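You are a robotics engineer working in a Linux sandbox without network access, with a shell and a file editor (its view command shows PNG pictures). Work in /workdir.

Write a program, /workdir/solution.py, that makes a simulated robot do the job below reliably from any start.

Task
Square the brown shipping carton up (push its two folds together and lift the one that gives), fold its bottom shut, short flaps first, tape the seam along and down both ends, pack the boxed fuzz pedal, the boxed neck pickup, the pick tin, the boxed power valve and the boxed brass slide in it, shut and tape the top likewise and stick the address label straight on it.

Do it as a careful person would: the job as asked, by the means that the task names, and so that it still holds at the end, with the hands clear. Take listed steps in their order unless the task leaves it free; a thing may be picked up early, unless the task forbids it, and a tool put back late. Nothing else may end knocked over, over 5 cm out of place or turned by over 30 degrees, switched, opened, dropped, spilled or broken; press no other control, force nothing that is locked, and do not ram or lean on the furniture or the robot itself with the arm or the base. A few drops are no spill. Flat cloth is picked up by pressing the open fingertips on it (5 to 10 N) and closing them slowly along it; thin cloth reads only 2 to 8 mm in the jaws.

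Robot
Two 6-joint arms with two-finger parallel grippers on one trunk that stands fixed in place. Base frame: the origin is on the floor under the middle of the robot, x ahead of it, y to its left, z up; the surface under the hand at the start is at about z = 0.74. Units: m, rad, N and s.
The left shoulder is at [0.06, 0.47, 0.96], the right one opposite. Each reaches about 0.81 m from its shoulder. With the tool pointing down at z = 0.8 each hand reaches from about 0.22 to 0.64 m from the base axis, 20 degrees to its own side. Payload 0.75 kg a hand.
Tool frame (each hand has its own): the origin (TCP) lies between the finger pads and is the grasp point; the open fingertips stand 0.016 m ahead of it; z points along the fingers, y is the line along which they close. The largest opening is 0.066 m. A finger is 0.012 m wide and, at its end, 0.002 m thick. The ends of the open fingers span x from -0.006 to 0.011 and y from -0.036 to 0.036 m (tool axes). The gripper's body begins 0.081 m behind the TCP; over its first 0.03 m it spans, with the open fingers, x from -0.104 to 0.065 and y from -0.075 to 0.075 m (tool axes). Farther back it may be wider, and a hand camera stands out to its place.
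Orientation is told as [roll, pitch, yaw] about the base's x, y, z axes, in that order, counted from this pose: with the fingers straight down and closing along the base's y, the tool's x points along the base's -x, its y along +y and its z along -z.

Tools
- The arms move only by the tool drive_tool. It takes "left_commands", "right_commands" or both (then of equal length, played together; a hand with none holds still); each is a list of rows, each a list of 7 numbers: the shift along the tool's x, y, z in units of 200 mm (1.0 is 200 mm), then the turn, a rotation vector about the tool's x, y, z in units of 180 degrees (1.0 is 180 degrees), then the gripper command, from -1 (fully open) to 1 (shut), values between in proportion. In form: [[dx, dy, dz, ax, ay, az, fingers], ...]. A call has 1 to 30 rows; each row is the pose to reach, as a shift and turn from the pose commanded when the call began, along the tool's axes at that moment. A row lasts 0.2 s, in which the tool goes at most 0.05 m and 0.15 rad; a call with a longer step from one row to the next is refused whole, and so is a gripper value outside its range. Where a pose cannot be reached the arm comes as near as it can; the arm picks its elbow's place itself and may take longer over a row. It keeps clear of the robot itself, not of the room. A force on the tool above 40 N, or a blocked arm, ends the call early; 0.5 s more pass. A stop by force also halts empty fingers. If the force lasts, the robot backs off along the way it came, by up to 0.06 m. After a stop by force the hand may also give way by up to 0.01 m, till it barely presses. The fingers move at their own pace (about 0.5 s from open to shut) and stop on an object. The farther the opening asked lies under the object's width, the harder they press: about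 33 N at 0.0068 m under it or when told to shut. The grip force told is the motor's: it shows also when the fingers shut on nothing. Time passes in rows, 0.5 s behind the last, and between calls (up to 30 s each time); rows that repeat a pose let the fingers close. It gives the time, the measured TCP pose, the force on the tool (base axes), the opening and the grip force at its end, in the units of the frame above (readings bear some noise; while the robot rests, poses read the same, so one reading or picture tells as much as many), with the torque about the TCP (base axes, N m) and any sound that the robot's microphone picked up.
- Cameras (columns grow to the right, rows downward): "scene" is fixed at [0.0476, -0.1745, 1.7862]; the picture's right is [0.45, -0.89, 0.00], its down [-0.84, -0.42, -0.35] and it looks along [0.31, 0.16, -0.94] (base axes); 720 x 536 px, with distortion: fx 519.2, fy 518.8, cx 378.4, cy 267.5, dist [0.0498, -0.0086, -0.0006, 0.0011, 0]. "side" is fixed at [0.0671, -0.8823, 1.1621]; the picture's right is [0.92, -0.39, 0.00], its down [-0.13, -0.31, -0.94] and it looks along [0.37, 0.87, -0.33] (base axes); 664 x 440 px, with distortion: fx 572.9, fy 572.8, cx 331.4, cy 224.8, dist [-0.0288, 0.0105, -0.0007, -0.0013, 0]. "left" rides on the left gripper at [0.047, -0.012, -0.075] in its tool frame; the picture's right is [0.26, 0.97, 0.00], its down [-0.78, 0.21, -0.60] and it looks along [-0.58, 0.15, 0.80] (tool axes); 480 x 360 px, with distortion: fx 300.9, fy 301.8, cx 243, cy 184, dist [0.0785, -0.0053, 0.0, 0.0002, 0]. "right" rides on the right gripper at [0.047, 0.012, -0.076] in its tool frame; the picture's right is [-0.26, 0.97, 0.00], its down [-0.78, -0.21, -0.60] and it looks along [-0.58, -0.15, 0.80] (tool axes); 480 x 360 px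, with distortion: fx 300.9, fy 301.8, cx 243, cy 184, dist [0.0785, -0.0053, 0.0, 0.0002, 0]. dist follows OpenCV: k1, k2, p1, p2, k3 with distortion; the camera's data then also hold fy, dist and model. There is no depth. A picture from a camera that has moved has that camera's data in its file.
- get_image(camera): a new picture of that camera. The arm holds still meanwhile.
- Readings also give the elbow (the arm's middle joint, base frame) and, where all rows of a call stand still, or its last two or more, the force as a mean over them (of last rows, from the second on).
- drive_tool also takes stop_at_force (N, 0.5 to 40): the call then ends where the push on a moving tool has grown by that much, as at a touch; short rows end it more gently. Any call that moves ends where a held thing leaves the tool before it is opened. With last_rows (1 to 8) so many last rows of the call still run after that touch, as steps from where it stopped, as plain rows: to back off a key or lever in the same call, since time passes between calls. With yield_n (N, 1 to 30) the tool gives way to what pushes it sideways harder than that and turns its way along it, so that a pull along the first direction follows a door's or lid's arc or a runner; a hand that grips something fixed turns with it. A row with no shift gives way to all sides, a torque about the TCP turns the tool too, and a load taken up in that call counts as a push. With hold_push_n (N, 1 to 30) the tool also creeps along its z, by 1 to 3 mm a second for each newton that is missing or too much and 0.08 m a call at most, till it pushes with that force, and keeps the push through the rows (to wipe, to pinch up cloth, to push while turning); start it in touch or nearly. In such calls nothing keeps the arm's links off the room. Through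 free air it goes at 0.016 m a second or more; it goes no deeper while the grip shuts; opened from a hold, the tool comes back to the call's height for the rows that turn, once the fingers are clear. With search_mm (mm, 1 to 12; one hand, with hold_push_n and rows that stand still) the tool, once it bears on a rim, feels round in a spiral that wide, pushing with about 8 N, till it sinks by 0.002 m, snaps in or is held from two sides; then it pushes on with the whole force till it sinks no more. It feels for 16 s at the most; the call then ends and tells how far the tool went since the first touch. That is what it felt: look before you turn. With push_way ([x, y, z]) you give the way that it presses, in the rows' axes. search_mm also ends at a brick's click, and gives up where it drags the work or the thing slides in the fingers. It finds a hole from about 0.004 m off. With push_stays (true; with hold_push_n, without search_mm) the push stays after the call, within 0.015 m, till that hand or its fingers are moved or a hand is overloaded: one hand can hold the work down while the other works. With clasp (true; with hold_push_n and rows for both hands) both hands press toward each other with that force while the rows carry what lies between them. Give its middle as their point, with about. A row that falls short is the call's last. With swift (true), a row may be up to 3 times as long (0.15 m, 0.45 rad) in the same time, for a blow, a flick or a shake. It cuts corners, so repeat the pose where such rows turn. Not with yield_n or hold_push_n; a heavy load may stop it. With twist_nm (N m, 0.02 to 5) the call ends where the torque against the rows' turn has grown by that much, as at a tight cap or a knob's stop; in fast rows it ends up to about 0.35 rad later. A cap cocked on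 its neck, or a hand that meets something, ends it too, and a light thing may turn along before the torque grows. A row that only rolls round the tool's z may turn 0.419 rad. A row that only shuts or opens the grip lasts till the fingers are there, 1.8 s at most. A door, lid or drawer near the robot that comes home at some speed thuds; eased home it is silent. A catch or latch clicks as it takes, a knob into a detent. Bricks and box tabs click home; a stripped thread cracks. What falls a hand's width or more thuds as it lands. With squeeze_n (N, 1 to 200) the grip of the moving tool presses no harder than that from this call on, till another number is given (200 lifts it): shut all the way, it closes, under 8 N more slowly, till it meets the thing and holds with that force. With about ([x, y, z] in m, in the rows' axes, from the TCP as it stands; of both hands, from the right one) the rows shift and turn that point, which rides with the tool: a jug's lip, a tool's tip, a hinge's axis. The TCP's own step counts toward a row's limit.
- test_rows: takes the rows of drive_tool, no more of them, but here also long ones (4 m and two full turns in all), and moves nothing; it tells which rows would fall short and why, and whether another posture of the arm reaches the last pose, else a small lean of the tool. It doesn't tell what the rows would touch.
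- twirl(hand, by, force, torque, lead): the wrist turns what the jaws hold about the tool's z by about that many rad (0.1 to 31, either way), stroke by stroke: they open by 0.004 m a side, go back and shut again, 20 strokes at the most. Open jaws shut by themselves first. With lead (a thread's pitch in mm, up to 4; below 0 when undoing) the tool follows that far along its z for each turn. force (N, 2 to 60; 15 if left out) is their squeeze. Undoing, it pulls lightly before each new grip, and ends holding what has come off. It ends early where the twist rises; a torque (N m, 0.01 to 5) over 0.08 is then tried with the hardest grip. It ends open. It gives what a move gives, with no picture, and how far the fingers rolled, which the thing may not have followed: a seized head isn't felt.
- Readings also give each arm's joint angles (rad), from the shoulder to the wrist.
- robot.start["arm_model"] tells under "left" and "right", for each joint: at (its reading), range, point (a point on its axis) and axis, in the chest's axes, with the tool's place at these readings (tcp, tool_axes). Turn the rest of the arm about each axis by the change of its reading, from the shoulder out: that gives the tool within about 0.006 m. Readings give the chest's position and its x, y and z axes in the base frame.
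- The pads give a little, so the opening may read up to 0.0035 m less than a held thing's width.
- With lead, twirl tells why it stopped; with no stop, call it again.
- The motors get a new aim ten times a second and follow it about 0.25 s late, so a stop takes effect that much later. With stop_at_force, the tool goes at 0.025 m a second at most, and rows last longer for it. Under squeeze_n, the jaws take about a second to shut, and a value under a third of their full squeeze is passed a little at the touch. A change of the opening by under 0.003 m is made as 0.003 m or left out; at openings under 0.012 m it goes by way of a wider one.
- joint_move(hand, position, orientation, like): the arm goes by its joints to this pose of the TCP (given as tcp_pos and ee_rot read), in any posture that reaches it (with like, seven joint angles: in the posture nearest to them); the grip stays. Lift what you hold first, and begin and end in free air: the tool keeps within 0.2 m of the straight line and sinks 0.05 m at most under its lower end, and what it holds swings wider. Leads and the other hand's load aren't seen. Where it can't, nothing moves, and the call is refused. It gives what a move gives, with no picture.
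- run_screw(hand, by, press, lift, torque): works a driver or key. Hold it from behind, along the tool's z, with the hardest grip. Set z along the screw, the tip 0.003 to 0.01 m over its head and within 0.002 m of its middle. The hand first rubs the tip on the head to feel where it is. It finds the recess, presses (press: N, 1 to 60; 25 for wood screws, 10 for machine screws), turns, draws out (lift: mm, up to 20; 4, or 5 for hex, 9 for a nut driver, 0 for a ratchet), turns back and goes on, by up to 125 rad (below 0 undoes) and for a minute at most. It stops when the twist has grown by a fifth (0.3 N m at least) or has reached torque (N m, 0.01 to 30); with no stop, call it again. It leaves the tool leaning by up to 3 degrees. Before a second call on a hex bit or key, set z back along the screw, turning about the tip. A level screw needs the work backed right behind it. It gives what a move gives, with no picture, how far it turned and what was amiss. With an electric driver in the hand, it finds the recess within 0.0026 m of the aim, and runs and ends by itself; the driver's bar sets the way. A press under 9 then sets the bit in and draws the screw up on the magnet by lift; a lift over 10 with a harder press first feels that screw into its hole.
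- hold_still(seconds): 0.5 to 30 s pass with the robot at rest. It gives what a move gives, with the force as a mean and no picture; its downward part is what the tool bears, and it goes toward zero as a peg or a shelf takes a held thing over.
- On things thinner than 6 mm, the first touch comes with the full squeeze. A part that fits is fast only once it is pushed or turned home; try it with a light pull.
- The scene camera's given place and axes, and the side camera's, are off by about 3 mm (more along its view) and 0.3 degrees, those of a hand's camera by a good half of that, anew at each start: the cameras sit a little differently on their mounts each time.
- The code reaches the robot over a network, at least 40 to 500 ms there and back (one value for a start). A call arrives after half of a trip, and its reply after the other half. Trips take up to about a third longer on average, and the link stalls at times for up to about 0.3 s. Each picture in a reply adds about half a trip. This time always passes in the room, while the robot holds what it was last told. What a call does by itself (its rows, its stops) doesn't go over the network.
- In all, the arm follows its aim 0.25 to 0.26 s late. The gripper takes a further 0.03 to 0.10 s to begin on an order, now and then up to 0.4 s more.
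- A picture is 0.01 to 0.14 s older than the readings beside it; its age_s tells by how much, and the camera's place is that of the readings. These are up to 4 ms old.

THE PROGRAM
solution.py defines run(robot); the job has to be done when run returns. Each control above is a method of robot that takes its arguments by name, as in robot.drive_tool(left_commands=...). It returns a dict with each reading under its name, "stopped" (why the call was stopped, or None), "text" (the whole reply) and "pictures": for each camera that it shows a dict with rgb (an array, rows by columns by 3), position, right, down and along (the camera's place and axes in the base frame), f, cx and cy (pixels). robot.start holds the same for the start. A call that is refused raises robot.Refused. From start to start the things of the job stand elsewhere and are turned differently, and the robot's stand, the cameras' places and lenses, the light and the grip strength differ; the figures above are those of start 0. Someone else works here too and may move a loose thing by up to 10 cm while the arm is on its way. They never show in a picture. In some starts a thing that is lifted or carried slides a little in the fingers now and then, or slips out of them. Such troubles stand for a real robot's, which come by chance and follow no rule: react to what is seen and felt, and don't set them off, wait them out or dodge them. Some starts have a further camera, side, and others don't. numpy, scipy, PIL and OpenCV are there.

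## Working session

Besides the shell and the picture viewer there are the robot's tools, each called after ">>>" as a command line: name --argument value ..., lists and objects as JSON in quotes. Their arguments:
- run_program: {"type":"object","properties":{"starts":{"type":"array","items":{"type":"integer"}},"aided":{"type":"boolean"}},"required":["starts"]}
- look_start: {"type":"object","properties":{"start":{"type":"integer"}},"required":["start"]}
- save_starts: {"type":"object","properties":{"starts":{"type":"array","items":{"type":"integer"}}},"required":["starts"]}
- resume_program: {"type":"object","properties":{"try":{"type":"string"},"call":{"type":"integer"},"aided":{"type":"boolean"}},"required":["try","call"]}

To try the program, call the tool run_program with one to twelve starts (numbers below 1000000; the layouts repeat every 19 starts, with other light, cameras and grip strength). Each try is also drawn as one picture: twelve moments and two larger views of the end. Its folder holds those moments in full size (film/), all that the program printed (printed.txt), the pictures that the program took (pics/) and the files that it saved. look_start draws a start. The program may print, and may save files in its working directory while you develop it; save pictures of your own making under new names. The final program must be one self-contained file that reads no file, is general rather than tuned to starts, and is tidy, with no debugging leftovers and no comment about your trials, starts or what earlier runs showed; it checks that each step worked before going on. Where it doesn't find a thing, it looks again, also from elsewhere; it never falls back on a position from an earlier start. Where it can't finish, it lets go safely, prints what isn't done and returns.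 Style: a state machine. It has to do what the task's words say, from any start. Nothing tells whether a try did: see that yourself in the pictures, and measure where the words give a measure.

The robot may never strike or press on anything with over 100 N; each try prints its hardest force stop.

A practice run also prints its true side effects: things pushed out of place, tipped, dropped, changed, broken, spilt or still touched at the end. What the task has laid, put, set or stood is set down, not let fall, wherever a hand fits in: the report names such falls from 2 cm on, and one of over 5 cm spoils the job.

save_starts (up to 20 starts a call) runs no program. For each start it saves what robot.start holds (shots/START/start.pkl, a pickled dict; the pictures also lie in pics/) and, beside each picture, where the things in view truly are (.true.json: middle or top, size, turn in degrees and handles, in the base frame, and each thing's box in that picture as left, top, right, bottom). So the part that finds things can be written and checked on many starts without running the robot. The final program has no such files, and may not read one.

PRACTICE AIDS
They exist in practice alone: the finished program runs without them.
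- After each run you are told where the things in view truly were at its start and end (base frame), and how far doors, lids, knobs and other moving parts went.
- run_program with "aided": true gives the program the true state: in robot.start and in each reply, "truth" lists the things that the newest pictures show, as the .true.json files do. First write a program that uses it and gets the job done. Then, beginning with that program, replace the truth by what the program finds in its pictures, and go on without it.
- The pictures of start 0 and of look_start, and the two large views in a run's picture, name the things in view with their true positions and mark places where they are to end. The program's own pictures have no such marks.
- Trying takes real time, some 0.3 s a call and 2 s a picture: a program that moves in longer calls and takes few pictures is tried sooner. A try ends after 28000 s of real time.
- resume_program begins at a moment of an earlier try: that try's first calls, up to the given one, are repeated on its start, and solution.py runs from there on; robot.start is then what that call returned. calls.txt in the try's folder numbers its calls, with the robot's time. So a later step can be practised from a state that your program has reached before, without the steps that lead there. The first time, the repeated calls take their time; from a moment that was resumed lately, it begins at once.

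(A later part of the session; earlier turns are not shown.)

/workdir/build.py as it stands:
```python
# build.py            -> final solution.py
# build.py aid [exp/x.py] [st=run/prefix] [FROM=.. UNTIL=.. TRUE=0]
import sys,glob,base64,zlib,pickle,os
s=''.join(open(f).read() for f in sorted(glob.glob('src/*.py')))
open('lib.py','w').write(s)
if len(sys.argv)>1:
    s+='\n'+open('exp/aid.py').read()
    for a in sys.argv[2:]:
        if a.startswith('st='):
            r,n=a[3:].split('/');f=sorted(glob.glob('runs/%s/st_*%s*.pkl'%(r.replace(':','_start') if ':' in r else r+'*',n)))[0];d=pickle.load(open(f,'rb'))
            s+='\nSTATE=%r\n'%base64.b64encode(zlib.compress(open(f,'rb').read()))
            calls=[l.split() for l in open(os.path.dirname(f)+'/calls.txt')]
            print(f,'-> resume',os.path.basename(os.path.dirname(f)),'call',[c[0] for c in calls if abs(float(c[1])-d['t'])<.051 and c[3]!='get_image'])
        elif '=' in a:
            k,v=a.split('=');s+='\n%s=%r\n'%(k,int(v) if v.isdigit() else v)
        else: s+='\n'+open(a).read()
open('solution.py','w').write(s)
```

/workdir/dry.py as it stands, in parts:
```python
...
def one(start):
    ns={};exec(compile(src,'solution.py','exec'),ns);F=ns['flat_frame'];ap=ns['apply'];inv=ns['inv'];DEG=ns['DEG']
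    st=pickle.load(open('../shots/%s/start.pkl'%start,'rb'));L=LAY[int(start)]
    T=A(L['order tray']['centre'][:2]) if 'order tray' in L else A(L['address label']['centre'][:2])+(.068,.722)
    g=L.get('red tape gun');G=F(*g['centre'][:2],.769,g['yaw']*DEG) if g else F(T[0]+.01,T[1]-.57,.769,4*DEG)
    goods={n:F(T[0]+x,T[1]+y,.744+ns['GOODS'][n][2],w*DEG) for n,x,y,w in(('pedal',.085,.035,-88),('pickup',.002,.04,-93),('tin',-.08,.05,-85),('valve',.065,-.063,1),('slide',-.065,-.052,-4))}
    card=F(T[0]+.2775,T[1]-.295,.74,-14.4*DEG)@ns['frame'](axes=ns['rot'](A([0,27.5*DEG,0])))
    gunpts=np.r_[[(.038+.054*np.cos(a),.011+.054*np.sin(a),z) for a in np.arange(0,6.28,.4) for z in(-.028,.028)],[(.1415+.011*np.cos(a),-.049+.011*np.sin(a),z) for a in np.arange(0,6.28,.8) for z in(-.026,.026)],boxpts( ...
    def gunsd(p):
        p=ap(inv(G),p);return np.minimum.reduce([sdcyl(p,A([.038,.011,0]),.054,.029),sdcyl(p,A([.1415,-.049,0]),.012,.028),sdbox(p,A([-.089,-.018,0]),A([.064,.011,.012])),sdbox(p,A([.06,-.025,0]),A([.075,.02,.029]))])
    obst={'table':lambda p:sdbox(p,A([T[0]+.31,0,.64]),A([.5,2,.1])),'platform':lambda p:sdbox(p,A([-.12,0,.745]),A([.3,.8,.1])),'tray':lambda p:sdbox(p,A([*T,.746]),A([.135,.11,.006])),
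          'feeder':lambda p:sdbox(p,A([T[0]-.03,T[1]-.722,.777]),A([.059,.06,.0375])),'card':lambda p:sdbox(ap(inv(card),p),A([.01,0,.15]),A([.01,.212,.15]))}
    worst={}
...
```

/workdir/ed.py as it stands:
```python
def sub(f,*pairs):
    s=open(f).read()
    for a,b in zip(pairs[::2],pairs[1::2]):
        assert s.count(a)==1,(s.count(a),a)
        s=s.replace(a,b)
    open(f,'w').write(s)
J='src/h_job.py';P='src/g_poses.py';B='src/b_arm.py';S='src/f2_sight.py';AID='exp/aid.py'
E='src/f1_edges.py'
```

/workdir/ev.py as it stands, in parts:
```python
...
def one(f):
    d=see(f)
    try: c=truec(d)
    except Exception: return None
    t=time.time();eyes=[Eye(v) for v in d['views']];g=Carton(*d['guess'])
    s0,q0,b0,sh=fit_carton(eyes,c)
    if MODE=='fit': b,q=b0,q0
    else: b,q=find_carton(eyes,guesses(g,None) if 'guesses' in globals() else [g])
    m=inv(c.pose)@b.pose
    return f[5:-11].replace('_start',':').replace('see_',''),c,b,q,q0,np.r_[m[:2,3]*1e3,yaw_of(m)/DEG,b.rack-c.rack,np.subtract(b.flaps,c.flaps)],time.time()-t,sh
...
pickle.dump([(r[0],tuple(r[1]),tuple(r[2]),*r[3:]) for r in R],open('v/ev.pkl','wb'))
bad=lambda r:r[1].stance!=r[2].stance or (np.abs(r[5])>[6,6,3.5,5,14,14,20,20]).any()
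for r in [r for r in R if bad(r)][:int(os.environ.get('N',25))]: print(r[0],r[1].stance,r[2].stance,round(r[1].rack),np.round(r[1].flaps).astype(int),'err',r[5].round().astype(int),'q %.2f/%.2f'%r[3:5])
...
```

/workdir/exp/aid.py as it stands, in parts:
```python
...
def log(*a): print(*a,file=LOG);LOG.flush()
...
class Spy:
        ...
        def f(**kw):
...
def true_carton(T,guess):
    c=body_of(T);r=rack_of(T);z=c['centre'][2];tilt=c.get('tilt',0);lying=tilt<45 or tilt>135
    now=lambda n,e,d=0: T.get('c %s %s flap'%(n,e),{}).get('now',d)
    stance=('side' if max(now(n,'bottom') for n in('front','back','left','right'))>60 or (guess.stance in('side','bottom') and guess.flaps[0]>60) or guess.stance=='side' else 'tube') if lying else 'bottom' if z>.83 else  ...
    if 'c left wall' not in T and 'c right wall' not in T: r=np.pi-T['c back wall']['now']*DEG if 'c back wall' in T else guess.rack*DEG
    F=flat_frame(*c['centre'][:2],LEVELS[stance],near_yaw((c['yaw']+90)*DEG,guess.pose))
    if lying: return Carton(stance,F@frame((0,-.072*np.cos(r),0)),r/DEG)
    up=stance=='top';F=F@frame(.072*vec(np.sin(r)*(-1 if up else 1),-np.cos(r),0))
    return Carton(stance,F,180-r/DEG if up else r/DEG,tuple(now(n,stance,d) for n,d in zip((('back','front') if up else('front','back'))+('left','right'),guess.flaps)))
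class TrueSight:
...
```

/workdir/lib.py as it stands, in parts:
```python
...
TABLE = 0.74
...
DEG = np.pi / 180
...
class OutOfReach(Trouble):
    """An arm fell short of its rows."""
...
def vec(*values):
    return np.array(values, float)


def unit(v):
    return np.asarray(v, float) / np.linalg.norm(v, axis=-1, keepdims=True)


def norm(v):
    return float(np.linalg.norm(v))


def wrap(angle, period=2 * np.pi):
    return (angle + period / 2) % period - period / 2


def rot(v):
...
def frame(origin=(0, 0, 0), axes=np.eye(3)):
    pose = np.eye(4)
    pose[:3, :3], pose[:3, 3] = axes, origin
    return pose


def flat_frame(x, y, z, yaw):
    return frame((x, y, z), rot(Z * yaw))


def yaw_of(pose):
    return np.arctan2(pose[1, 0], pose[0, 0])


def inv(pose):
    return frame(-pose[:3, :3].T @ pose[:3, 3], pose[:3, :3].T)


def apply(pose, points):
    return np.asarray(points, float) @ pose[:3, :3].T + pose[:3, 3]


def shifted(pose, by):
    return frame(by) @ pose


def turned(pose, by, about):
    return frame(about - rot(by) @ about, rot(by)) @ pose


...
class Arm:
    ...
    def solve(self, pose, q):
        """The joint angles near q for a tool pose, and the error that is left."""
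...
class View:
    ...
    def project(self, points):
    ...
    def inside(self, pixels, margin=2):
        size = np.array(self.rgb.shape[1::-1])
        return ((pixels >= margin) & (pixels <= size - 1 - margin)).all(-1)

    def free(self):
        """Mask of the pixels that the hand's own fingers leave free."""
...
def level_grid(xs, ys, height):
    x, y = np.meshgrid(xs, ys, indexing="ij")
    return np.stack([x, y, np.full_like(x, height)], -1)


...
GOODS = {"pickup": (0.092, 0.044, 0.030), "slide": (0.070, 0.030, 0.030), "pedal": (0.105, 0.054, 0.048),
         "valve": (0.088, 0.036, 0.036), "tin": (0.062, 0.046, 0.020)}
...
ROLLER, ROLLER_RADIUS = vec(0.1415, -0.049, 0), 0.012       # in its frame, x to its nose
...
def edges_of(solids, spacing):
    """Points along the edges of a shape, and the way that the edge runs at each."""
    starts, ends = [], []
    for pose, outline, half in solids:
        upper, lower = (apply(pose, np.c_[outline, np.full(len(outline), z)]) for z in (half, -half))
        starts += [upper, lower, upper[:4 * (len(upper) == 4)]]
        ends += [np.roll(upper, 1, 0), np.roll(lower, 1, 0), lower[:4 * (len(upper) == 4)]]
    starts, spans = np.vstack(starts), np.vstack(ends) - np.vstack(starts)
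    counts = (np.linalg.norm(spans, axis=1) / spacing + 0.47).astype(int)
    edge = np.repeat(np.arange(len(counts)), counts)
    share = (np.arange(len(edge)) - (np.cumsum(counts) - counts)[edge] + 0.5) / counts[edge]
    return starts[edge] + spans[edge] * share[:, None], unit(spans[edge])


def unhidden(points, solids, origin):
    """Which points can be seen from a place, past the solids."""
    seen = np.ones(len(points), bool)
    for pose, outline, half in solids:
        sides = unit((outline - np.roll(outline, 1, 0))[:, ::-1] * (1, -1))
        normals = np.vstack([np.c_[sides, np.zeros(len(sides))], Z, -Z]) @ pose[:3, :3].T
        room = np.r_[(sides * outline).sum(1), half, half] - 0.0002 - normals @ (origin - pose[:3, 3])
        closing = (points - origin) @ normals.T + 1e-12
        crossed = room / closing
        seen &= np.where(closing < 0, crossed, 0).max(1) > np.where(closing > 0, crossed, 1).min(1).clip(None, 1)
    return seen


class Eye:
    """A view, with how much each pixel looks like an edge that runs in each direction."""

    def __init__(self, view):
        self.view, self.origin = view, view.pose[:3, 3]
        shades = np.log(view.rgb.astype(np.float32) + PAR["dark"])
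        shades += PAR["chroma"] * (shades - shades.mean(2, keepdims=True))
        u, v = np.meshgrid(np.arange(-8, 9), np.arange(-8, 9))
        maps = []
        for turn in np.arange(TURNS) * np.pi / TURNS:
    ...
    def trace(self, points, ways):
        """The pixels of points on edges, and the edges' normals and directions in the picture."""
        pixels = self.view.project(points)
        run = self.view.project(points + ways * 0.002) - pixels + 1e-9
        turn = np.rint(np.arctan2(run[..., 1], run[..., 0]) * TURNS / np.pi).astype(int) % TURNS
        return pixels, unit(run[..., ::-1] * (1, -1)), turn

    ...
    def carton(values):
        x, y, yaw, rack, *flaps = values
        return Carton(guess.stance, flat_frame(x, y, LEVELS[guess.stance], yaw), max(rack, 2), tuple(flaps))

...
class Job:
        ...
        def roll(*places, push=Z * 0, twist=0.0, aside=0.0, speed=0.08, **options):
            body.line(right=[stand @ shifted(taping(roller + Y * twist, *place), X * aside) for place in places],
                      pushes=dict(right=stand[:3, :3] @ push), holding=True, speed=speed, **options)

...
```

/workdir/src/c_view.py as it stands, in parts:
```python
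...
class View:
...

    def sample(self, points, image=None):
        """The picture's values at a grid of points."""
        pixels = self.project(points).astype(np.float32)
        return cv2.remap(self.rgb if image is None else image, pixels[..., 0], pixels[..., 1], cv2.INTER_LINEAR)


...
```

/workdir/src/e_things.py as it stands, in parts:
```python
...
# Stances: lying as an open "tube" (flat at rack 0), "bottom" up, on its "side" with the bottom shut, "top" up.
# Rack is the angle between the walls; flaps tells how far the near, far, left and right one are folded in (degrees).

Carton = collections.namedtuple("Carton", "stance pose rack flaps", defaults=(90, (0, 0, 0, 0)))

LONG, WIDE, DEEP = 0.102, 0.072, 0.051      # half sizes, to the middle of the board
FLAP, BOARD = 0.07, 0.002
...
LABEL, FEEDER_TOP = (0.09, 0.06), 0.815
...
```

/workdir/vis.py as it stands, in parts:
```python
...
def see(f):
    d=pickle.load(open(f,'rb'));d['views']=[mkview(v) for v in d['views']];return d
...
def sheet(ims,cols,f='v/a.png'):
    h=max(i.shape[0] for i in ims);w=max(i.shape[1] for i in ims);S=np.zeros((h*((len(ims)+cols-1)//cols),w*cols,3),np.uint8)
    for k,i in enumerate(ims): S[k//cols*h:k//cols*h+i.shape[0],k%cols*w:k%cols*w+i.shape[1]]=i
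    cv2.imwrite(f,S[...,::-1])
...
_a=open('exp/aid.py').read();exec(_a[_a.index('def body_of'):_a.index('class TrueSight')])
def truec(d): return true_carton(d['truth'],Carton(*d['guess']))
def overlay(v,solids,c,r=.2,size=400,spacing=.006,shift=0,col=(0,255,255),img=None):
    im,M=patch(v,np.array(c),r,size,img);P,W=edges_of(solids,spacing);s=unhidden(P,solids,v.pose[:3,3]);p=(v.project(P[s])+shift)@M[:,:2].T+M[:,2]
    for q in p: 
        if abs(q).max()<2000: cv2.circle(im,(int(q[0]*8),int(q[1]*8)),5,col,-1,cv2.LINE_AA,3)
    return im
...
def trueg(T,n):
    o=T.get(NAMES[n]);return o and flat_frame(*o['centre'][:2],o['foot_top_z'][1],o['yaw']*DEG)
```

View /workdir/v/a.png

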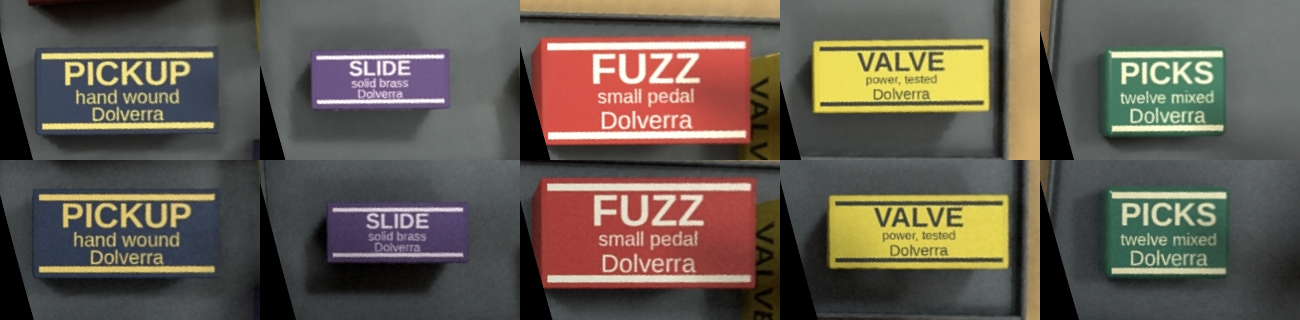

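```bash
cd /workdir && cat > src/f1_edges.py <<'E'


# ---------------------------------------------------------------- fitting shapes to the edges in pictures
# A shape is a list of solids, each a frame, a convex outline in its xy plane, and half its height.

TURNS = 12      # directions in which edges are told apart
Found = collections.namedtuple("Found", "score quality thing shifts")


def block(pose, half):
    return pose, np.array([(1, 1), (-1, 1), (-1, -1), (1, -1)]) * half[:2], half[2]


def disc(pose, radius, half_height):
    around = np.arange(20) * np.pi / 10
    return pose, radius * np.c_[np.cos(around), np.sin(around)], half_height


def edges_of(solids, spacing):
    """Points along the edges of a shape, and the way that the edge runs at each."""
    starts, ends = [], []
    for pose, outline, half in solids:
        upper, lower = (apply(pose, np.c_[outline, np.full(len(outline), z)]) for z in (half, -half))
        uprights = 4 if len(outline) == 4 else 0
        starts += [upper, lower, upper[:uprights]]
        ends += [np.roll(upper, 1, 0), np.roll(lower, 1, 0), lower[:uprights]]
    starts, spans = np.vstack(starts), np.vstack(ends) - np.vstack(starts)
    counts = (np.linalg.norm(spans, axis=1) / spacing + 0.47).astype(int)
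    edge = np.repeat(np.arange(len(counts)), counts)
    share = (np.arange(len(edge)) - (np.cumsum(counts) - counts)[edge] + 0.5) / counts[edge]
    return starts[edge] + spans[edge] * share[:, None], unit(spans[edge])


def unhidden(points, solids, origin):
    """Which points can be seen from a place, past the solids."""
    seen = np.ones(len(points), bool)
    for pose, outline, half in solids:
        sides = unit((outline - np.roll(outline, 1, 0))[:, ::-1] * (1, -1))
        normals = np.vstack([np.c_[sides, np.zeros(len(sides))], Z, -Z]) @ pose[:3, :3].T
        room = np.r_[(sides * outline).sum(1), half, half] - 0.0001 - normals @ (origin - pose[:3, 3])
        closing = (points - origin) @ normals.T + 1e-12
        crossed = room / closing
        seen &= np.where(closing < 0, crossed, 0).max(1) > np.where(closing > 0, crossed, 1).min(1).clip(None, 1)
    return seen


class Eye:
    """A view, with how much each pixel looks like an edge that runs in each direction."""

    def __init__(self, view):
        self.view, self.origin = view, view.pose[:3, 3]
        shades = np.log(view.rgb.astype(np.float32) + 25)
        shades += shades - shades.mean(2, keepdims=True)
        u, v = np.meshgrid(np.arange(-8, 9), np.arange(-8, 9))
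        maps = []
        for turn in np.arange(TURNS) * np.pi / TURNS:
            along, across = u * np.cos(turn) + v * np.sin(turn), v * np.cos(turn) - u * np.sin(turn)
            kernel = across * np.exp(-(along / 3.3) ** 2 / 2 - (across / 0.85) ** 2 / 2)
            maps.append(np.linalg.norm(cv2.filter2D(shades, -1, kernel / np.abs(kernel).sum()), axis=2))
        maps = np.dstack(maps)
        maps = (maps / (0.005 + cv2.GaussianBlur(maps.mean(2), (0, 0), 7))[..., None]) ** 2
        maps /= maps + 3.5
        self.maps = (maps - cv2.blur(maps, (29, 29)) / 2 - 0.08) * (view.free() > 0)[..., None]
        self.blurred = cv2.GaussianBlur(self.maps, (0, 0), 2.5)

    def trace(self, points, ways):
        """The pixels of points on edges, and the edges' normals and directions in the picture."""
        pixels = self.view.project(points)
        run = self.view.project(points + ways * 0.002) - pixels + 1e-9
        turn = np.rint(np.arctan2(run[..., 1], run[..., 0]) * TURNS / np.pi).astype(int) % TURNS
        return pixels, unit(run[..., ::-1] * (1, -1)), turn

    def edginess(self, pixels, turn, blurred=False):
        rows, columns, _ = self.maps.shape
        u, v = (np.rint(pixels[..., k]).astype(int).clip(0, size - 1) for k, size in enumerate((columns, rows)))
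        return (self.blurred if blurred else self.maps)[v, u, turn] * self.view.inside(pixels)


def match(eyes, shape, thing, spacing, shifts):
    """How well the pictures bear out a thing's edges: in all (score), and for each point in view (quality)."""
    solids, found = shape(thing), []
    points, ways = edges_of(solids, spacing)
    for eye, shift in zip(eyes, shifts):
        seen = unhidden(points, solids, eye.origin)
        pixels, normals, turn = eye.trace(points[seen], ways[seen])
        found += [v for v in np.max([eye.edginess(pixels + shift + normals * t, turn) for t in (-1, 0, 1)], 0) if v]
    return Found(sum(found) - 0.24 * len(found), sum(found) / max(len(found), len(points) / 6), thing, shifts)


def search(eyes, solids, spacing, about, reach, turn, count):
    """The likeliest few ways to slide a shape by up to a reach and turn it about a point, with their scores."""
    step = min(6 * norm(eye.origin - about) / eye.view.focal[0] for eye in eyes)
    radius = np.linalg.norm((edges_of(solids, spacing)[0] - about)[:, :2], axis=1).mean()
    slides = level_grid(*[step * np.arange(-(reach // step), reach // step + 1)] * 2, 0)
    turns = np.linspace(-turn, turn, 2 * int(turn * radius / step / 1.3 + 0.5) + 1) * (turn * radius > step * 0.65)
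    scores = np.zeros((len(turns), *slides.shape[:2]))
    for score, angle in zip(scores, turns):
        moved = [(turned(pose, Z * angle, about), *rest) for pose, *rest in solids]
        points, ways = edges_of(moved, spacing)
        for eye in eyes:
            seen = unhidden(points, moved, eye.origin)
            pixels = eye.view.project(points[seen] + slides[:, :, None])
            score += eye.edginess(pixels, eye.trace(points[seen], ways[seen])[2], True).sum(-1)
    return [(scores[k, i, j], shifted(turned(np.eye(4), Z * turns[k], about), slides[i, j]))
            for k, i, j in peaks(scores, 5, count)]


def peaks(values, size, count):
    found = np.argwhere(values == maximum_filter(values, size))
    return sorted(map(tuple, found), key=lambda index: -values[index])[:count]


def fit(eyes, shape, vary, spread, spacing):
    """Draws the thing vary(values) onto the edges near it; each picture may be off by a few pixels as a whole."""
    count, spread = len(spread), np.r_[spread, [1.5] * 2 * len(eyes)]
    scaled, steps = np.zeros(len(spread)), np.linspace(-2.4, 2.4, 17)
    for reach in (4, 4, 3, 3, 2, 2, 1.5, 1.5, 1.5):
        values = scaled * spread
        solids = shape(vary(values[:count]))
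        points, ways = edges_of(solids, spacing)
        varied = np.array([edges_of(shape(vary((values + by)[:count])), spacing)[0] for by in np.diag(spread / 100)[:count]])
        firmness, pull = np.eye(len(spread)), -scaled
        for k, eye in enumerate(eyes):
            seen, own = unhidden(points, solids, eye.origin), slice(count + 2 * k, count + 2 * k + 2)
            pixels, normals, turn = eye.trace(points[seen], ways[seen])
            slopes = np.zeros((len(spread), len(pixels)))
            slopes[:count] = ((eye.view.project(varied[:, seen]) - pixels) * normals).sum(-1) * 100
            slopes[own] = (normals * spread[own]).T
            across = pixels + values[own] + normals * (steps * reach)[:, None, None]
            odds = np.maximum(eye.edginess(across, turn), 0) ** 2 * np.exp(-steps ** 2 / 2)[:, None]
            weight = odds.sum(0) / (odds.sum(0) + 0.2) / (2 * reach) ** 2
            firmness += slopes * weight @ slopes.T
            pull += slopes * weight @ (steps * reach @ odds / (odds.sum(0) + 1e-9))
        scaled = scaled + 1.4 * np.linalg.solve(firmness, pull)
    values = scaled * spread
    return match(eyes, shape, vary(values[:count]), spacing, values[count:].reshape(-1, 2))


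def best_of(founds):
    return max(founds, key=lambda found: found.score)


def locate(eyes, shape, guess, spacing, reach, turn, rise=0.0001, count=3):
    """Finds a level, rigid thing near a guess of its frame; rise is how unsure its height is."""
    def refine(seed):
        return fit(eyes, shape, lambda v: seed @ flat_frame(*v), (0.02, 0.02, rise, 0.15), spacing)

    moves = search(eyes, shape(guess), 2 * spacing, guess[:3, 3], reach, turn * DEG, count)
    return best_of(refine(move @ guess) for _, move in moves)
E
cat > src/f2_sight.py <<'E'


# ---------------------------------------------------------------- finding the things

def carton_shape(carton):
    """The walls and flaps of a carton."""
    stance, pose, rack, flaps = carton
    cos, sin = np.cos(rack * DEG), np.sin(rack * DEG)
    depth = WIDE * sin + BOARD * abs(cos) ** 9
    if stance in ("tube", "side"):
        pose, flaps = pose @ frame(Z * (depth + BOARD), rot(-Y * np.pi / 2)), [90 * (stance == "side")] * 3
    else:
        pose = pose @ frame(-Z * DEEP)
    solids, slant = [], vec(sin, -cos, 0)
    walls = ((vec(-depth, WIDE * cos, 0), -X, LONG, DEEP), (vec(depth, -WIDE * cos, 0), X, LONG, DEEP),
             (vec(depth - WIDE * sin, LONG, 0), np.cross(Z, slant), WIDE, DEEP - 2 * BOARD),
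             (vec(WIDE * sin - depth, -LONG, 0), np.cross(slant, Z), WIDE, DEEP - 2 * BOARD))
    for (middle, outward, half, high), angle in zip(walls, (*flaps, flaps[2])):
        wall = pose @ frame(middle, np.column_stack([np.cross(Z, outward), Z, outward]))
        solids.append(block(wall, (half + BOARD / 2, high, BOARD)))
        for end, fold in ((1, angle), (-1, 90 * (stance == "top"))):
            flap = wall @ frame(Y * end * high, rot(-X * end * fold * DEG)) @ frame(Y * end * FLAP / 2)
            solids.append(block(flap, (half - 0.0015, FLAP / 2 + 0.001, BOARD - 0.0004)))
    return solids


def tray_shape(pose):
    return [block(pose @ frame(Z * 0.006), (0.135, 0.11, 0.006))]


def gun_shape(pose):
    reel = pose @ frame((0.038, 0.011, 0))
    return [disc(reel, 0.054, 0.024), disc(reel @ frame(Z * 0.023), 0.037, 0.002),
            disc(reel @ frame(Z * 0.025), 0.013, 0.003), block(pose @ frame((-0.089, -0.018, 0)), (0.064, 0.009, 0.013))]


def good_shape(size):
    """A box with its two printed stripes, for a frame in the middle of its top."""
    length, width, height = size
    return lambda pose: [block(pose @ frame(-Z * height / 2), np.array(size) / 2)] + [
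        block(pose @ frame((0, sign * (width / 2 - 0.0045), -0.001)), (length / 2 - 0.0025, width / 30, 0.0011))
        for sign in (1, -1)]


def label_shape(pose):
    return [block(pose @ frame(-Z * 0.0003), (LABEL[0] / 2, LABEL[1] / 2, 0.0003))]


def fit_carton(eyes, guess, flaps_too=False):
    def vary(values):
        x, y, yaw, rack, near, far = (*values, 0, 0)[:6]
        return Carton(guess.stance, guess.pose @ flat_frame(x, y, 0, yaw), max(guess.rack + rack, 2),
                      tuple(np.add(guess.flaps, (near, far, 0))))

    return fit(eyes, carton_shape, vary, [0.02, 0.02, 0.15, 10] + [15, 15] * flaps_too, 0.012)


def find_carton(eyes, guesses):
    """Searches round each guess, and then for the angles of the flaps."""
    seeds = [(score, guess._replace(pose=move @ guess.pose)) for guess in guesses for score, move in
             search(eyes, carton_shape(guess), 0.024, guess.pose[:3, 3], 0.12, (36 if guess.rack < 10 else 20) * DEG, 3)]
    seeds = [seed for _, seed in sorted(seeds, key=lambda seed: -seed[0])[:4]]
    best = best_of(fit_carton(eyes, seed) for seed in seeds)
    if best.thing.stance in ("tube", "side"):
        return best
    for which in (0, 1, 2):
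        tried = []
        for angle in (0, 50, 88) if which == 2 else range(-60, 91, 5):
            flaps = list(best.thing.flaps)
            flaps[which] = angle
            flaps[2] = 88 if max(flaps[:2]) > 36 else flaps[2]
            tried.append(match(eyes, carton_shape, best.thing._replace(flaps=tuple(flaps)), 0.012, best.shifts))
        best = best_of([best._replace(score=best.score + 3)] + tried)
    return fit_carton(eyes, best.thing, True)


class Sight:
    def __init__(self, body):
        self.body = body
E
python3 - <<'E'
from ed import *
sub('src/e_things.py','defaults=(90, (0, 0, 0, 0))','defaults=(90, (0, 0, 0))','how far the near, far, left and right one are folded in','how far the near, the far and the short ones are folded in')
sub(AID,'''tuple(now(n,stance,d) for n,d in zip((('back','front') if up else('front','back'))+('left','right'),guess.flaps)))''','''tuple(now(n,stance,d) for n,d in zip((('back','front') if up else('front','back'))+('left',),guess.flaps)))''')
sub('vis.py',"return true_carton(d['truth'],Carton(*d['guess']))","return true_carton(d['truth'],guessc(d))\ndef guessc(d): g=Carton(*d['guess']);return g._replace(flaps=tuple(g.flaps[:3]))")
sub('ev.py',"g=Carton(*d['guess'])","g=guessc(d)","s0,q0,b0,sh=fit_carton","s0,q0,b0,sh=fit_carton","else: b,q=find_carton(eyes,guesses(g,None) if 'guesses' in globals() else [g])","else: _,q,b,_=find_carton(eyes,[g])","[6,6,3.5,5,14,14,20,20]","[10,10,3.5,4,10,10,40]")
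E
python3 build.py; export OMP_NUM_THREADS=1 OPENBLAS_NUM_THREADS=1; time python3 ev.py 090,078 2
```

```text
078:13/01362 tube bottom 68 [0 0 0] err [-61 -11   5  14  -5  -3   0] q 0.18/0.55
090:19/09943 top top 92 [90 90 90] err [ -1  -3  -1   0 -16 -16  -2] q 0.53/0.48
090:19/10463 top top 92 [90 90 90] err [ -1  -3  -1   0 -16 -16  -2] q 0.52/0.47
090:22/03679 bottom bottom 87 [90 90 90] err [ -3   1  -1   0 -13 -90  -2] q 0.52/0.48
090:22/08617 top top 92 [90 90 90] err [ -4   1  -1   1 -15 -15  -2] q 0.52/0.48
090:22/09095 top top 92 [90 90 90] err [ -4   1  -1   1 -15 -15  -2] q 0.51/0.48
090:26/00910 tube tube 2 [0 0 0] err [ -1 -45   0  74   0   0   0] q 0.25/0.49
090:26/04954 bottom bottom 89 [90 90 90] err [ -2  -3   0   0 -13 -13  -2] q 0.50/0.44
090:29/04092 bottom bottom 87 [90 90 90] err [  0   1   0   0 -14  14  -2] q 0.54/0.47
090:29/09591 top top 92 [90 90 90] err [  0   2   0   0 -16 -16  -2] q 0.53/0.48
090:34/05654 bottom bottom 87 [90 90 90] err [ -1  -3   0   1   3 -30  -2] q 0.50/0.48
090:37/03862 bottom bottom 87 [90 90 90] err [  1   5   0  -1 -14 -13  -2] q 0.52/0.45
flat 18 / 19 mean [ 1.4  4.8 -0.   0.1  0.   0.   0. ] sd [4.  3.2 0.6 0.3 0.  0.  0. ] q [0.41 0.44 0.5 ]
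tube 8 / 9 mean [ 1.7  0.6 -0.3  0.2  0.   0.   0. ] sd [2.6 2.8 0.7 0.6 0.  0.  0. ] q [0.48 0.5  0.52]
bottom 41 / 46 mean [ 0.7 -0.3  0.1 -0.1  0.9  0.5 -0.2] sd [3.3 3.1 0.5 0.7 0.9 0.7 1. ] q [0.46 0.5  0.56]
side 5 / 5 mean [-2.3 -0.8 -0.  -0.2  0.   0.   0. ] sd [3.3 2.7 0.7 0.2 0.  0.  0. ] q [0.46 0.47 0.52]
top 53 / 58 mean [ 0.2 -0.6 -0.1  0.1  0.7  0.7  0.1] sd [3.5 2.1 0.6 0.4 0.8 1.1 1. ] q [0.49 0.5  0.54]
time 2.4 shift rms [0.8 1.1 1.1]
real	2m44.905s
user	5m22.550s
sys	0m1.642s
```

```bash
cd /workdir
python3 - <<'E'
from ed import *
sub(S,'''    depth = WIDE * sin + BOARD * abs(cos) ** 9
''','''    doubled = BOARD * abs(cos) ** 9
    depth = WIDE * sin + doubled
''','''    walls = ((vec(-depth, WIDE * cos, 0), -X, LONG, DEEP), (vec(depth, -WIDE * cos, 0), X, LONG, DEEP),
             (vec(depth - WIDE * sin, LONG, 0), np.cross(Z, slant), WIDE, DEEP - 2 * BOARD),
             (vec(WIDE * sin - depth, -LONG, 0), np.cross(slant, Z), WIDE, DEEP - 2 * BOARD))
''','''    walls = ((vec(-depth, WIDE * cos, 0), -X, LONG, DEEP), (vec(depth, 2 * doubled - WIDE * cos, 0), X, LONG, DEEP),
             (vec(doubled, LONG, 0), np.cross(Z, slant), WIDE, DEEP - 2 * BOARD),
             (vec(-doubled, 2 * doubled - LONG, 0), np.cross(slant, Z), WIDE, DEEP - 2 * BOARD))
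''','''        for angle in (0, 50, 88) if which == 2 else range(-60, 91, 5):''','''        for angle in (0, 50, 88) if which == 2 else range(-60, 56, 5):''',
'best.score + 3','best.score + 12','''    return fit_carton(eyes, best.thing, True)
''','''    return fit_carton(eyes, best.thing, min(best.thing.flaps) < 80)
''')
sub('src/c_view.py','''    def sample(self, points, image=None):''','''    def tints(self):
        """Red and blue against green, on a logarithmic scale."""
        shades = np.log(cv2.GaussianBlur(self.rgb, (3, 3), 0).astype(np.float32) + 8)
        return shades[..., ::2] - shades[..., 1:2]

    def shows(self, points):
        return self.inside(self.project(points)) & (self.sample(points, self.free()) > 0)

    def sample(self, points, image=None):''')
E
python3 build.py; cat > ev2.py <<'E'
from vis import *
from multiprocessing import Pool
cv2.setNumThreads(1)
def err(T,F,per=2*np.pi): m=inv(T)@F;return np.r_[(F[:3,3]-T[:3,3])*1e3,wrap(yaw_of(m),per)/DEG]
def tag(f): return f[5:-4].replace('_start',':').replace('see_','')
def gun(f):
    d=see(f);o=d['truth'].get('red tape gun')
    if not o or o['tilt']>5 or d['q']['right'][0][0]>9: return
    T=flat_frame(*o['centre'][:2],.769,o['yaw']*DEG);eyes=[Eye(v) for v in d['views']]
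    a=locate(eyes,gun_shape,flat_frame(*T[:2,3]+(.05,-.06),.769,0),.008,.12,24)
    near=norm(eyes[1].origin-T[:3,3])<.34
    if not near: return
    b=locate(eyes[1:],gun_shape,a.thing,.008,.012,0,.004)
    return tag(f),err(T,a.thing),a.quality,err(T,b.thing),b.quality
def good(f):
    d=see(f);n=f[:-4].split('_')[-1];T=trueg(d['truth'],n)
    if T is None: return
    eyes=[Eye(v) for v in d['views']];b=locate(eyes,good_shape(GOODS[n]),T@flat_frame(.008,-.007,.002,.08),.005,.025,12,.006)
    return tag(f),err(T,b.thing,np.pi),b.quality
def label(f):
    d=see(f);o=d['truth'].get('address label')
    if not o or o['tilt']>3: return
    T=flat_frame(*o['centre'],(o['yaw']+90)*DEG);eyes=[Eye(v) for v in d['views']]
    if norm(eyes[1].origin-T[:3,3])>.25: return
    b=locate(eyes[1:],label_shape,T@flat_frame(.008,-.007,.002,.05),.004,.025,8,.006);return tag(f),err(T,b.thing),b.quality
def tray(f):
    d=see(f);o=d['truth'].get('order tray')
    if not o: return
    T=flat_frame(*o['centre'][:2],TABLE,0);g=flat_frame(.41,.32,TABLE,0)
    V=sorted(d['views'][1:],key=lambda v:-v.shows(apply(g,level_grid(np.linspace(-.2,.2,9),np.linspace(-.2,.2,9),0))).mean())[:3]
    b=locate([Eye(v) for v in d['views'][:1]+V],tray_shape,g,.012,.16,8);return tag(f),err(T,b.thing),b.quality
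k=sys.argv[1];fs=sorted(f for p in sys.argv[2].split(',') for f in glob.glob('runs/%s*/see*%s*.pkl'%(p,'survey' if k=='tray' else k)))
with Pool(2) as p: R=[r for r in p.map(globals()[k],fs,1) if r]
for r in R: print(r[0],*[x.round().astype(int) if np.ndim(x) else round(x,2) for x in r[1:]])
E
export OMP_NUM_THREADS=1 OPENBLAS_NUM_THREADS=1; time python3 ev2.py tray 090,078 | paste - - -; time python3 ev2.py gun 090 | paste - -; python3 ev2.py label 090 | paste - - -; python3 ev2.py good 090 | sed 's/090://;s/_good//' | paste - - -
```

```text
078:1/survey [-1  1  0  0] 0.6	078:13/survey [-1  0  0  1] 0.59	078:16/survey [-3  1  0  0] 0.58
078:17/survey [-1  0  0  0] 0.59	078:2/survey [-3  4  0  1] 0.58	078:4/survey [-5  0  0  0] 0.6
078:5/survey [-1 -4  0 -1] 0.57	078:9/survey [5 3 0 0] 0.59	090:19/survey [ 1 -3  0 -1] 0.6
090:22/survey [-3 -3  0  0] 0.56	090:26/survey [ 4 -5  0  0] 0.58	090:29/survey [-8  1  0  1] 0.57
090:31/survey [2 3 0 0] 0.6	090:33/survey [ 5 -2  0  0] 0.56	090:34/survey [-3 -3  0  0] 0.57
090:37/survey [-8  3  0  0] 0.61		
090:19/00277_gun [-4 -3  0  0] 0.45 [-5 -3  0 -1] 0.52	090:19/08745_gun [-6 -3  0 -2] 0.53 [-6 -3  2 -2] 0.53
090:26/09743_gun [-3 -5  0 -1] 0.53 [-4 -5  0 -2] 0.55	090:29/08548_gun [-5  0  0 -1] 0.58 [-5 -1  1 -1] 0.59
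090:34/09943_gun [-3 -4  0 -1] 0.55 [-4 -4 -1 -2] 0.58	
090:19/09996_label [ -2 -10   3  -1] 0.74	090:19/10265_label [ -2 -10   3  -1] 0.75	090:19/10517_label [ -2 -10   3  -1] 0.72
090:22/08663_label [-8 -3 -1  0] 0.74	090:22/08902_label [-8 -2 -1  0] 0.74	090:22/09141_label [-8 -2 -1  0] 0.75
090:22/09385_label [-8 -2 -1  0] 0.74	090:26/10832_label [-4 -5  2  0] 0.72	090:29/09631_label [ 0 -2  3  1] 0.75
090:34/11389_label [-1 -4 -1  0] 0.76		
19/05486_pickup [ 5 -3 -4  0] 0.54	19/05746_slide [ 4 -1 -1  0] 0.59	19/06044_pedal [ 5 -4 -2 -1] 0.57
19/06291_valve [ 4 -3  0 -1] 0.63	19/06566_tin [ 5 -4 -5 -1] 0.49	22/04748_pickup [-2 -4 -5  0] 0.57
22/05009_slide [-1 -3 -3  0] 0.59	22/05295_pedal [-1 -5 -5  0] 0.6	22/05559_valve [-1 -4 -3  0] 0.63
22/05809_tin [-2 -5 -8  0] 0.51	26/06198_pickup [ 4 -6 -2  0] 0.54	26/06439_slide [ 5 -6 -1 -1] 0.55
26/06717_pedal [ 5 -6 -1 -1] 0.58	26/06974_pedal [ 4 -7  0 -1] 0.57	26/07218_valve [ 5 -6  1  0] 0.63
26/07454_tin [ 4 -7 -5  0] 0.49	29/05210_pickup [-5  1 -3  1] 0.56	29/05462_slide [-4  1 -1  1] 0.55
29/05724_pedal [-5  1 -1  0] 0.59	29/05956_valve [-4  2  1  1] 0.64	29/06180_tin [-6 -1 -6  1] 0.49
29/06398_tin [-5 -2 -6  1] 0.5	31/06489_pickup [3 2 1 0] 0.54	31/06817_slide [4 3 2 0] 0.57
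31/07153_pedal [3 3 3 0] 0.57	31/07493_valve [3 3 5 0] 0.63	31/09064_tin [ 3  1 -2  0] 0.47
33/04944_pickup [ 8 -2 -3  0] 0.51	33/05347_slide [ 8 -2 -2  0] 0.54	33/06115_pedal [ 8 -2 -2  0] 0.53
33/06374_valve [ 7 -2  0  0] 0.61	34/06571_pickup [ 0 -3 -5  0] 0.53	34/06840_slide [ 0 -4 -1  0] 0.55
34/07150_pedal [ 0 -3 -3  0] 0.56	34/07414_valve [ 0 -3 -1  0] 0.63	34/07672_valve [ 0 -3 -1  0] 0.63
34/07929_valve [ 0 -3 -1  0] 0.63	34/08204_tin [-1 -5 -6  1] 0.46	37/05024_pickup [-10   3  -4   2] 0.53
37/05358_pickup [-10   3  -5   2] 0.53	37/05665_pickup [-10   3  -3   1] 0.53	37/05972_slide [-8  2 -1  0] 0.57
37/06241_pedal [-9  2 -2  0] 0.58	37/06495_pedal [-8  2 -2  0] 0.58	
real	0m14.551s
user	0m26.960s
sys	0m0.779s

real	0m7.191s
user	0m13.491s
sys	0m0.261s
```

```bash
cd /workdir && python3 - <<'E'
from vis import *
ims=[]
def nose_shape(pose):
    return [disc(pose @ frame((0.038, 0.011, 0)), 0.054, 0.024), block(pose@frame(ROLLER+(-.02,0,0)),(.032,.012,.024))]
for f in sorted(glob.glob('runs/090_start34/see*roller*'))[:2]+sorted(glob.glob('runs/090_start26/see*roller*'))[-2:-1]:
    d=see(f);stand,g=d['guess'];v=d['views'][0]
    ims.append(overlay(v,nose_shape(g)+carton_shape(Carton('top',stand,90,(90,90,90))),apply(g,ROLLER),.09,420,.005))
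for f in sorted(glob.glob('runs/090_start29/see*gun*'))[-1:]+sorted(glob.glob('runs/090_start34/see*gun*'))[-1:]:
    d=see(f);o=d['truth']['red tape gun'];T=flat_frame(*o['centre'][:2],.769,o['yaw']*DEG);v=d['views'][1];print(o)
    b=locate([Eye(v)],gun_shape,T,.008,.012,0,.004)
    ims.append(overlay(v,gun_shape(b.thing),T[:3,3],.15,420,.006))
d=see('runs/090_start29/see_survey.pkl');o=d['truth']['red tape gun'];T=flat_frame(*o['centre'][:2],.769,o['yaw']*DEG)
v=min([v for v in d['views'] if v.shows(apply(T,level_grid([-.15,0,.15],[-.05,.05],0))).all()],key=lambda v:norm(v.pose[:3,3]-T[:3,3]))
ims.append(overlay(v,gun_shape(T),T[:3,3],.16,420,.008))
sheet(ims,3)
E=[]
for f in sorted(glob.glob('runs/0[79]*/see_survey.pkl')):
    d=see(f);o=d['truth'].get('red tape gun')
    if not o: continue
    T=flat_frame(*o['centre'][:2],.769,o['yaw']*DEG);V=[v for v in d['views'] if v.shows(apply(T,level_grid([-.12,0,.08],[-.03,.05],0))).all()][:3]
    if V: b=fit([Eye(v) for v in V],gun_shape,lambda v:T@flat_frame(*v),(.02,.02,.0001,.15),.008);m=inv(T)@b.thing;E.append([*m[:2,3]*1e3,yaw_of(m)/DEG,len(V),b.quality])
print(len(E),np.mean(E,0),np.std(E,0))
E
```

```text
{'name': 'red tape gun', 'centre': [0.442, -0.201, 0.769], 'size': [0.307, 0.125, 0.058], 'yaw': -1.0, 'tilt': 0, 'foot_top_z': [0.74, 0.798], 'handles': [[0.348, -0.216, 0.769]]}
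{'name': 'red tape gun', 'centre': [0.357, -0.281, 0.769], 'size': [0.307, 0.125, 0.058], 'yaw': 3.0, 'tilt': 0, 'foot_top_z': [0.74, 0.798], 'handles': [[0.265, -0.303, 0.769]]}
22 [-0.327 -0.119 -0.504  2.227  0.56 ] [4.233 2.357 0.543 0.734 0.021]
```

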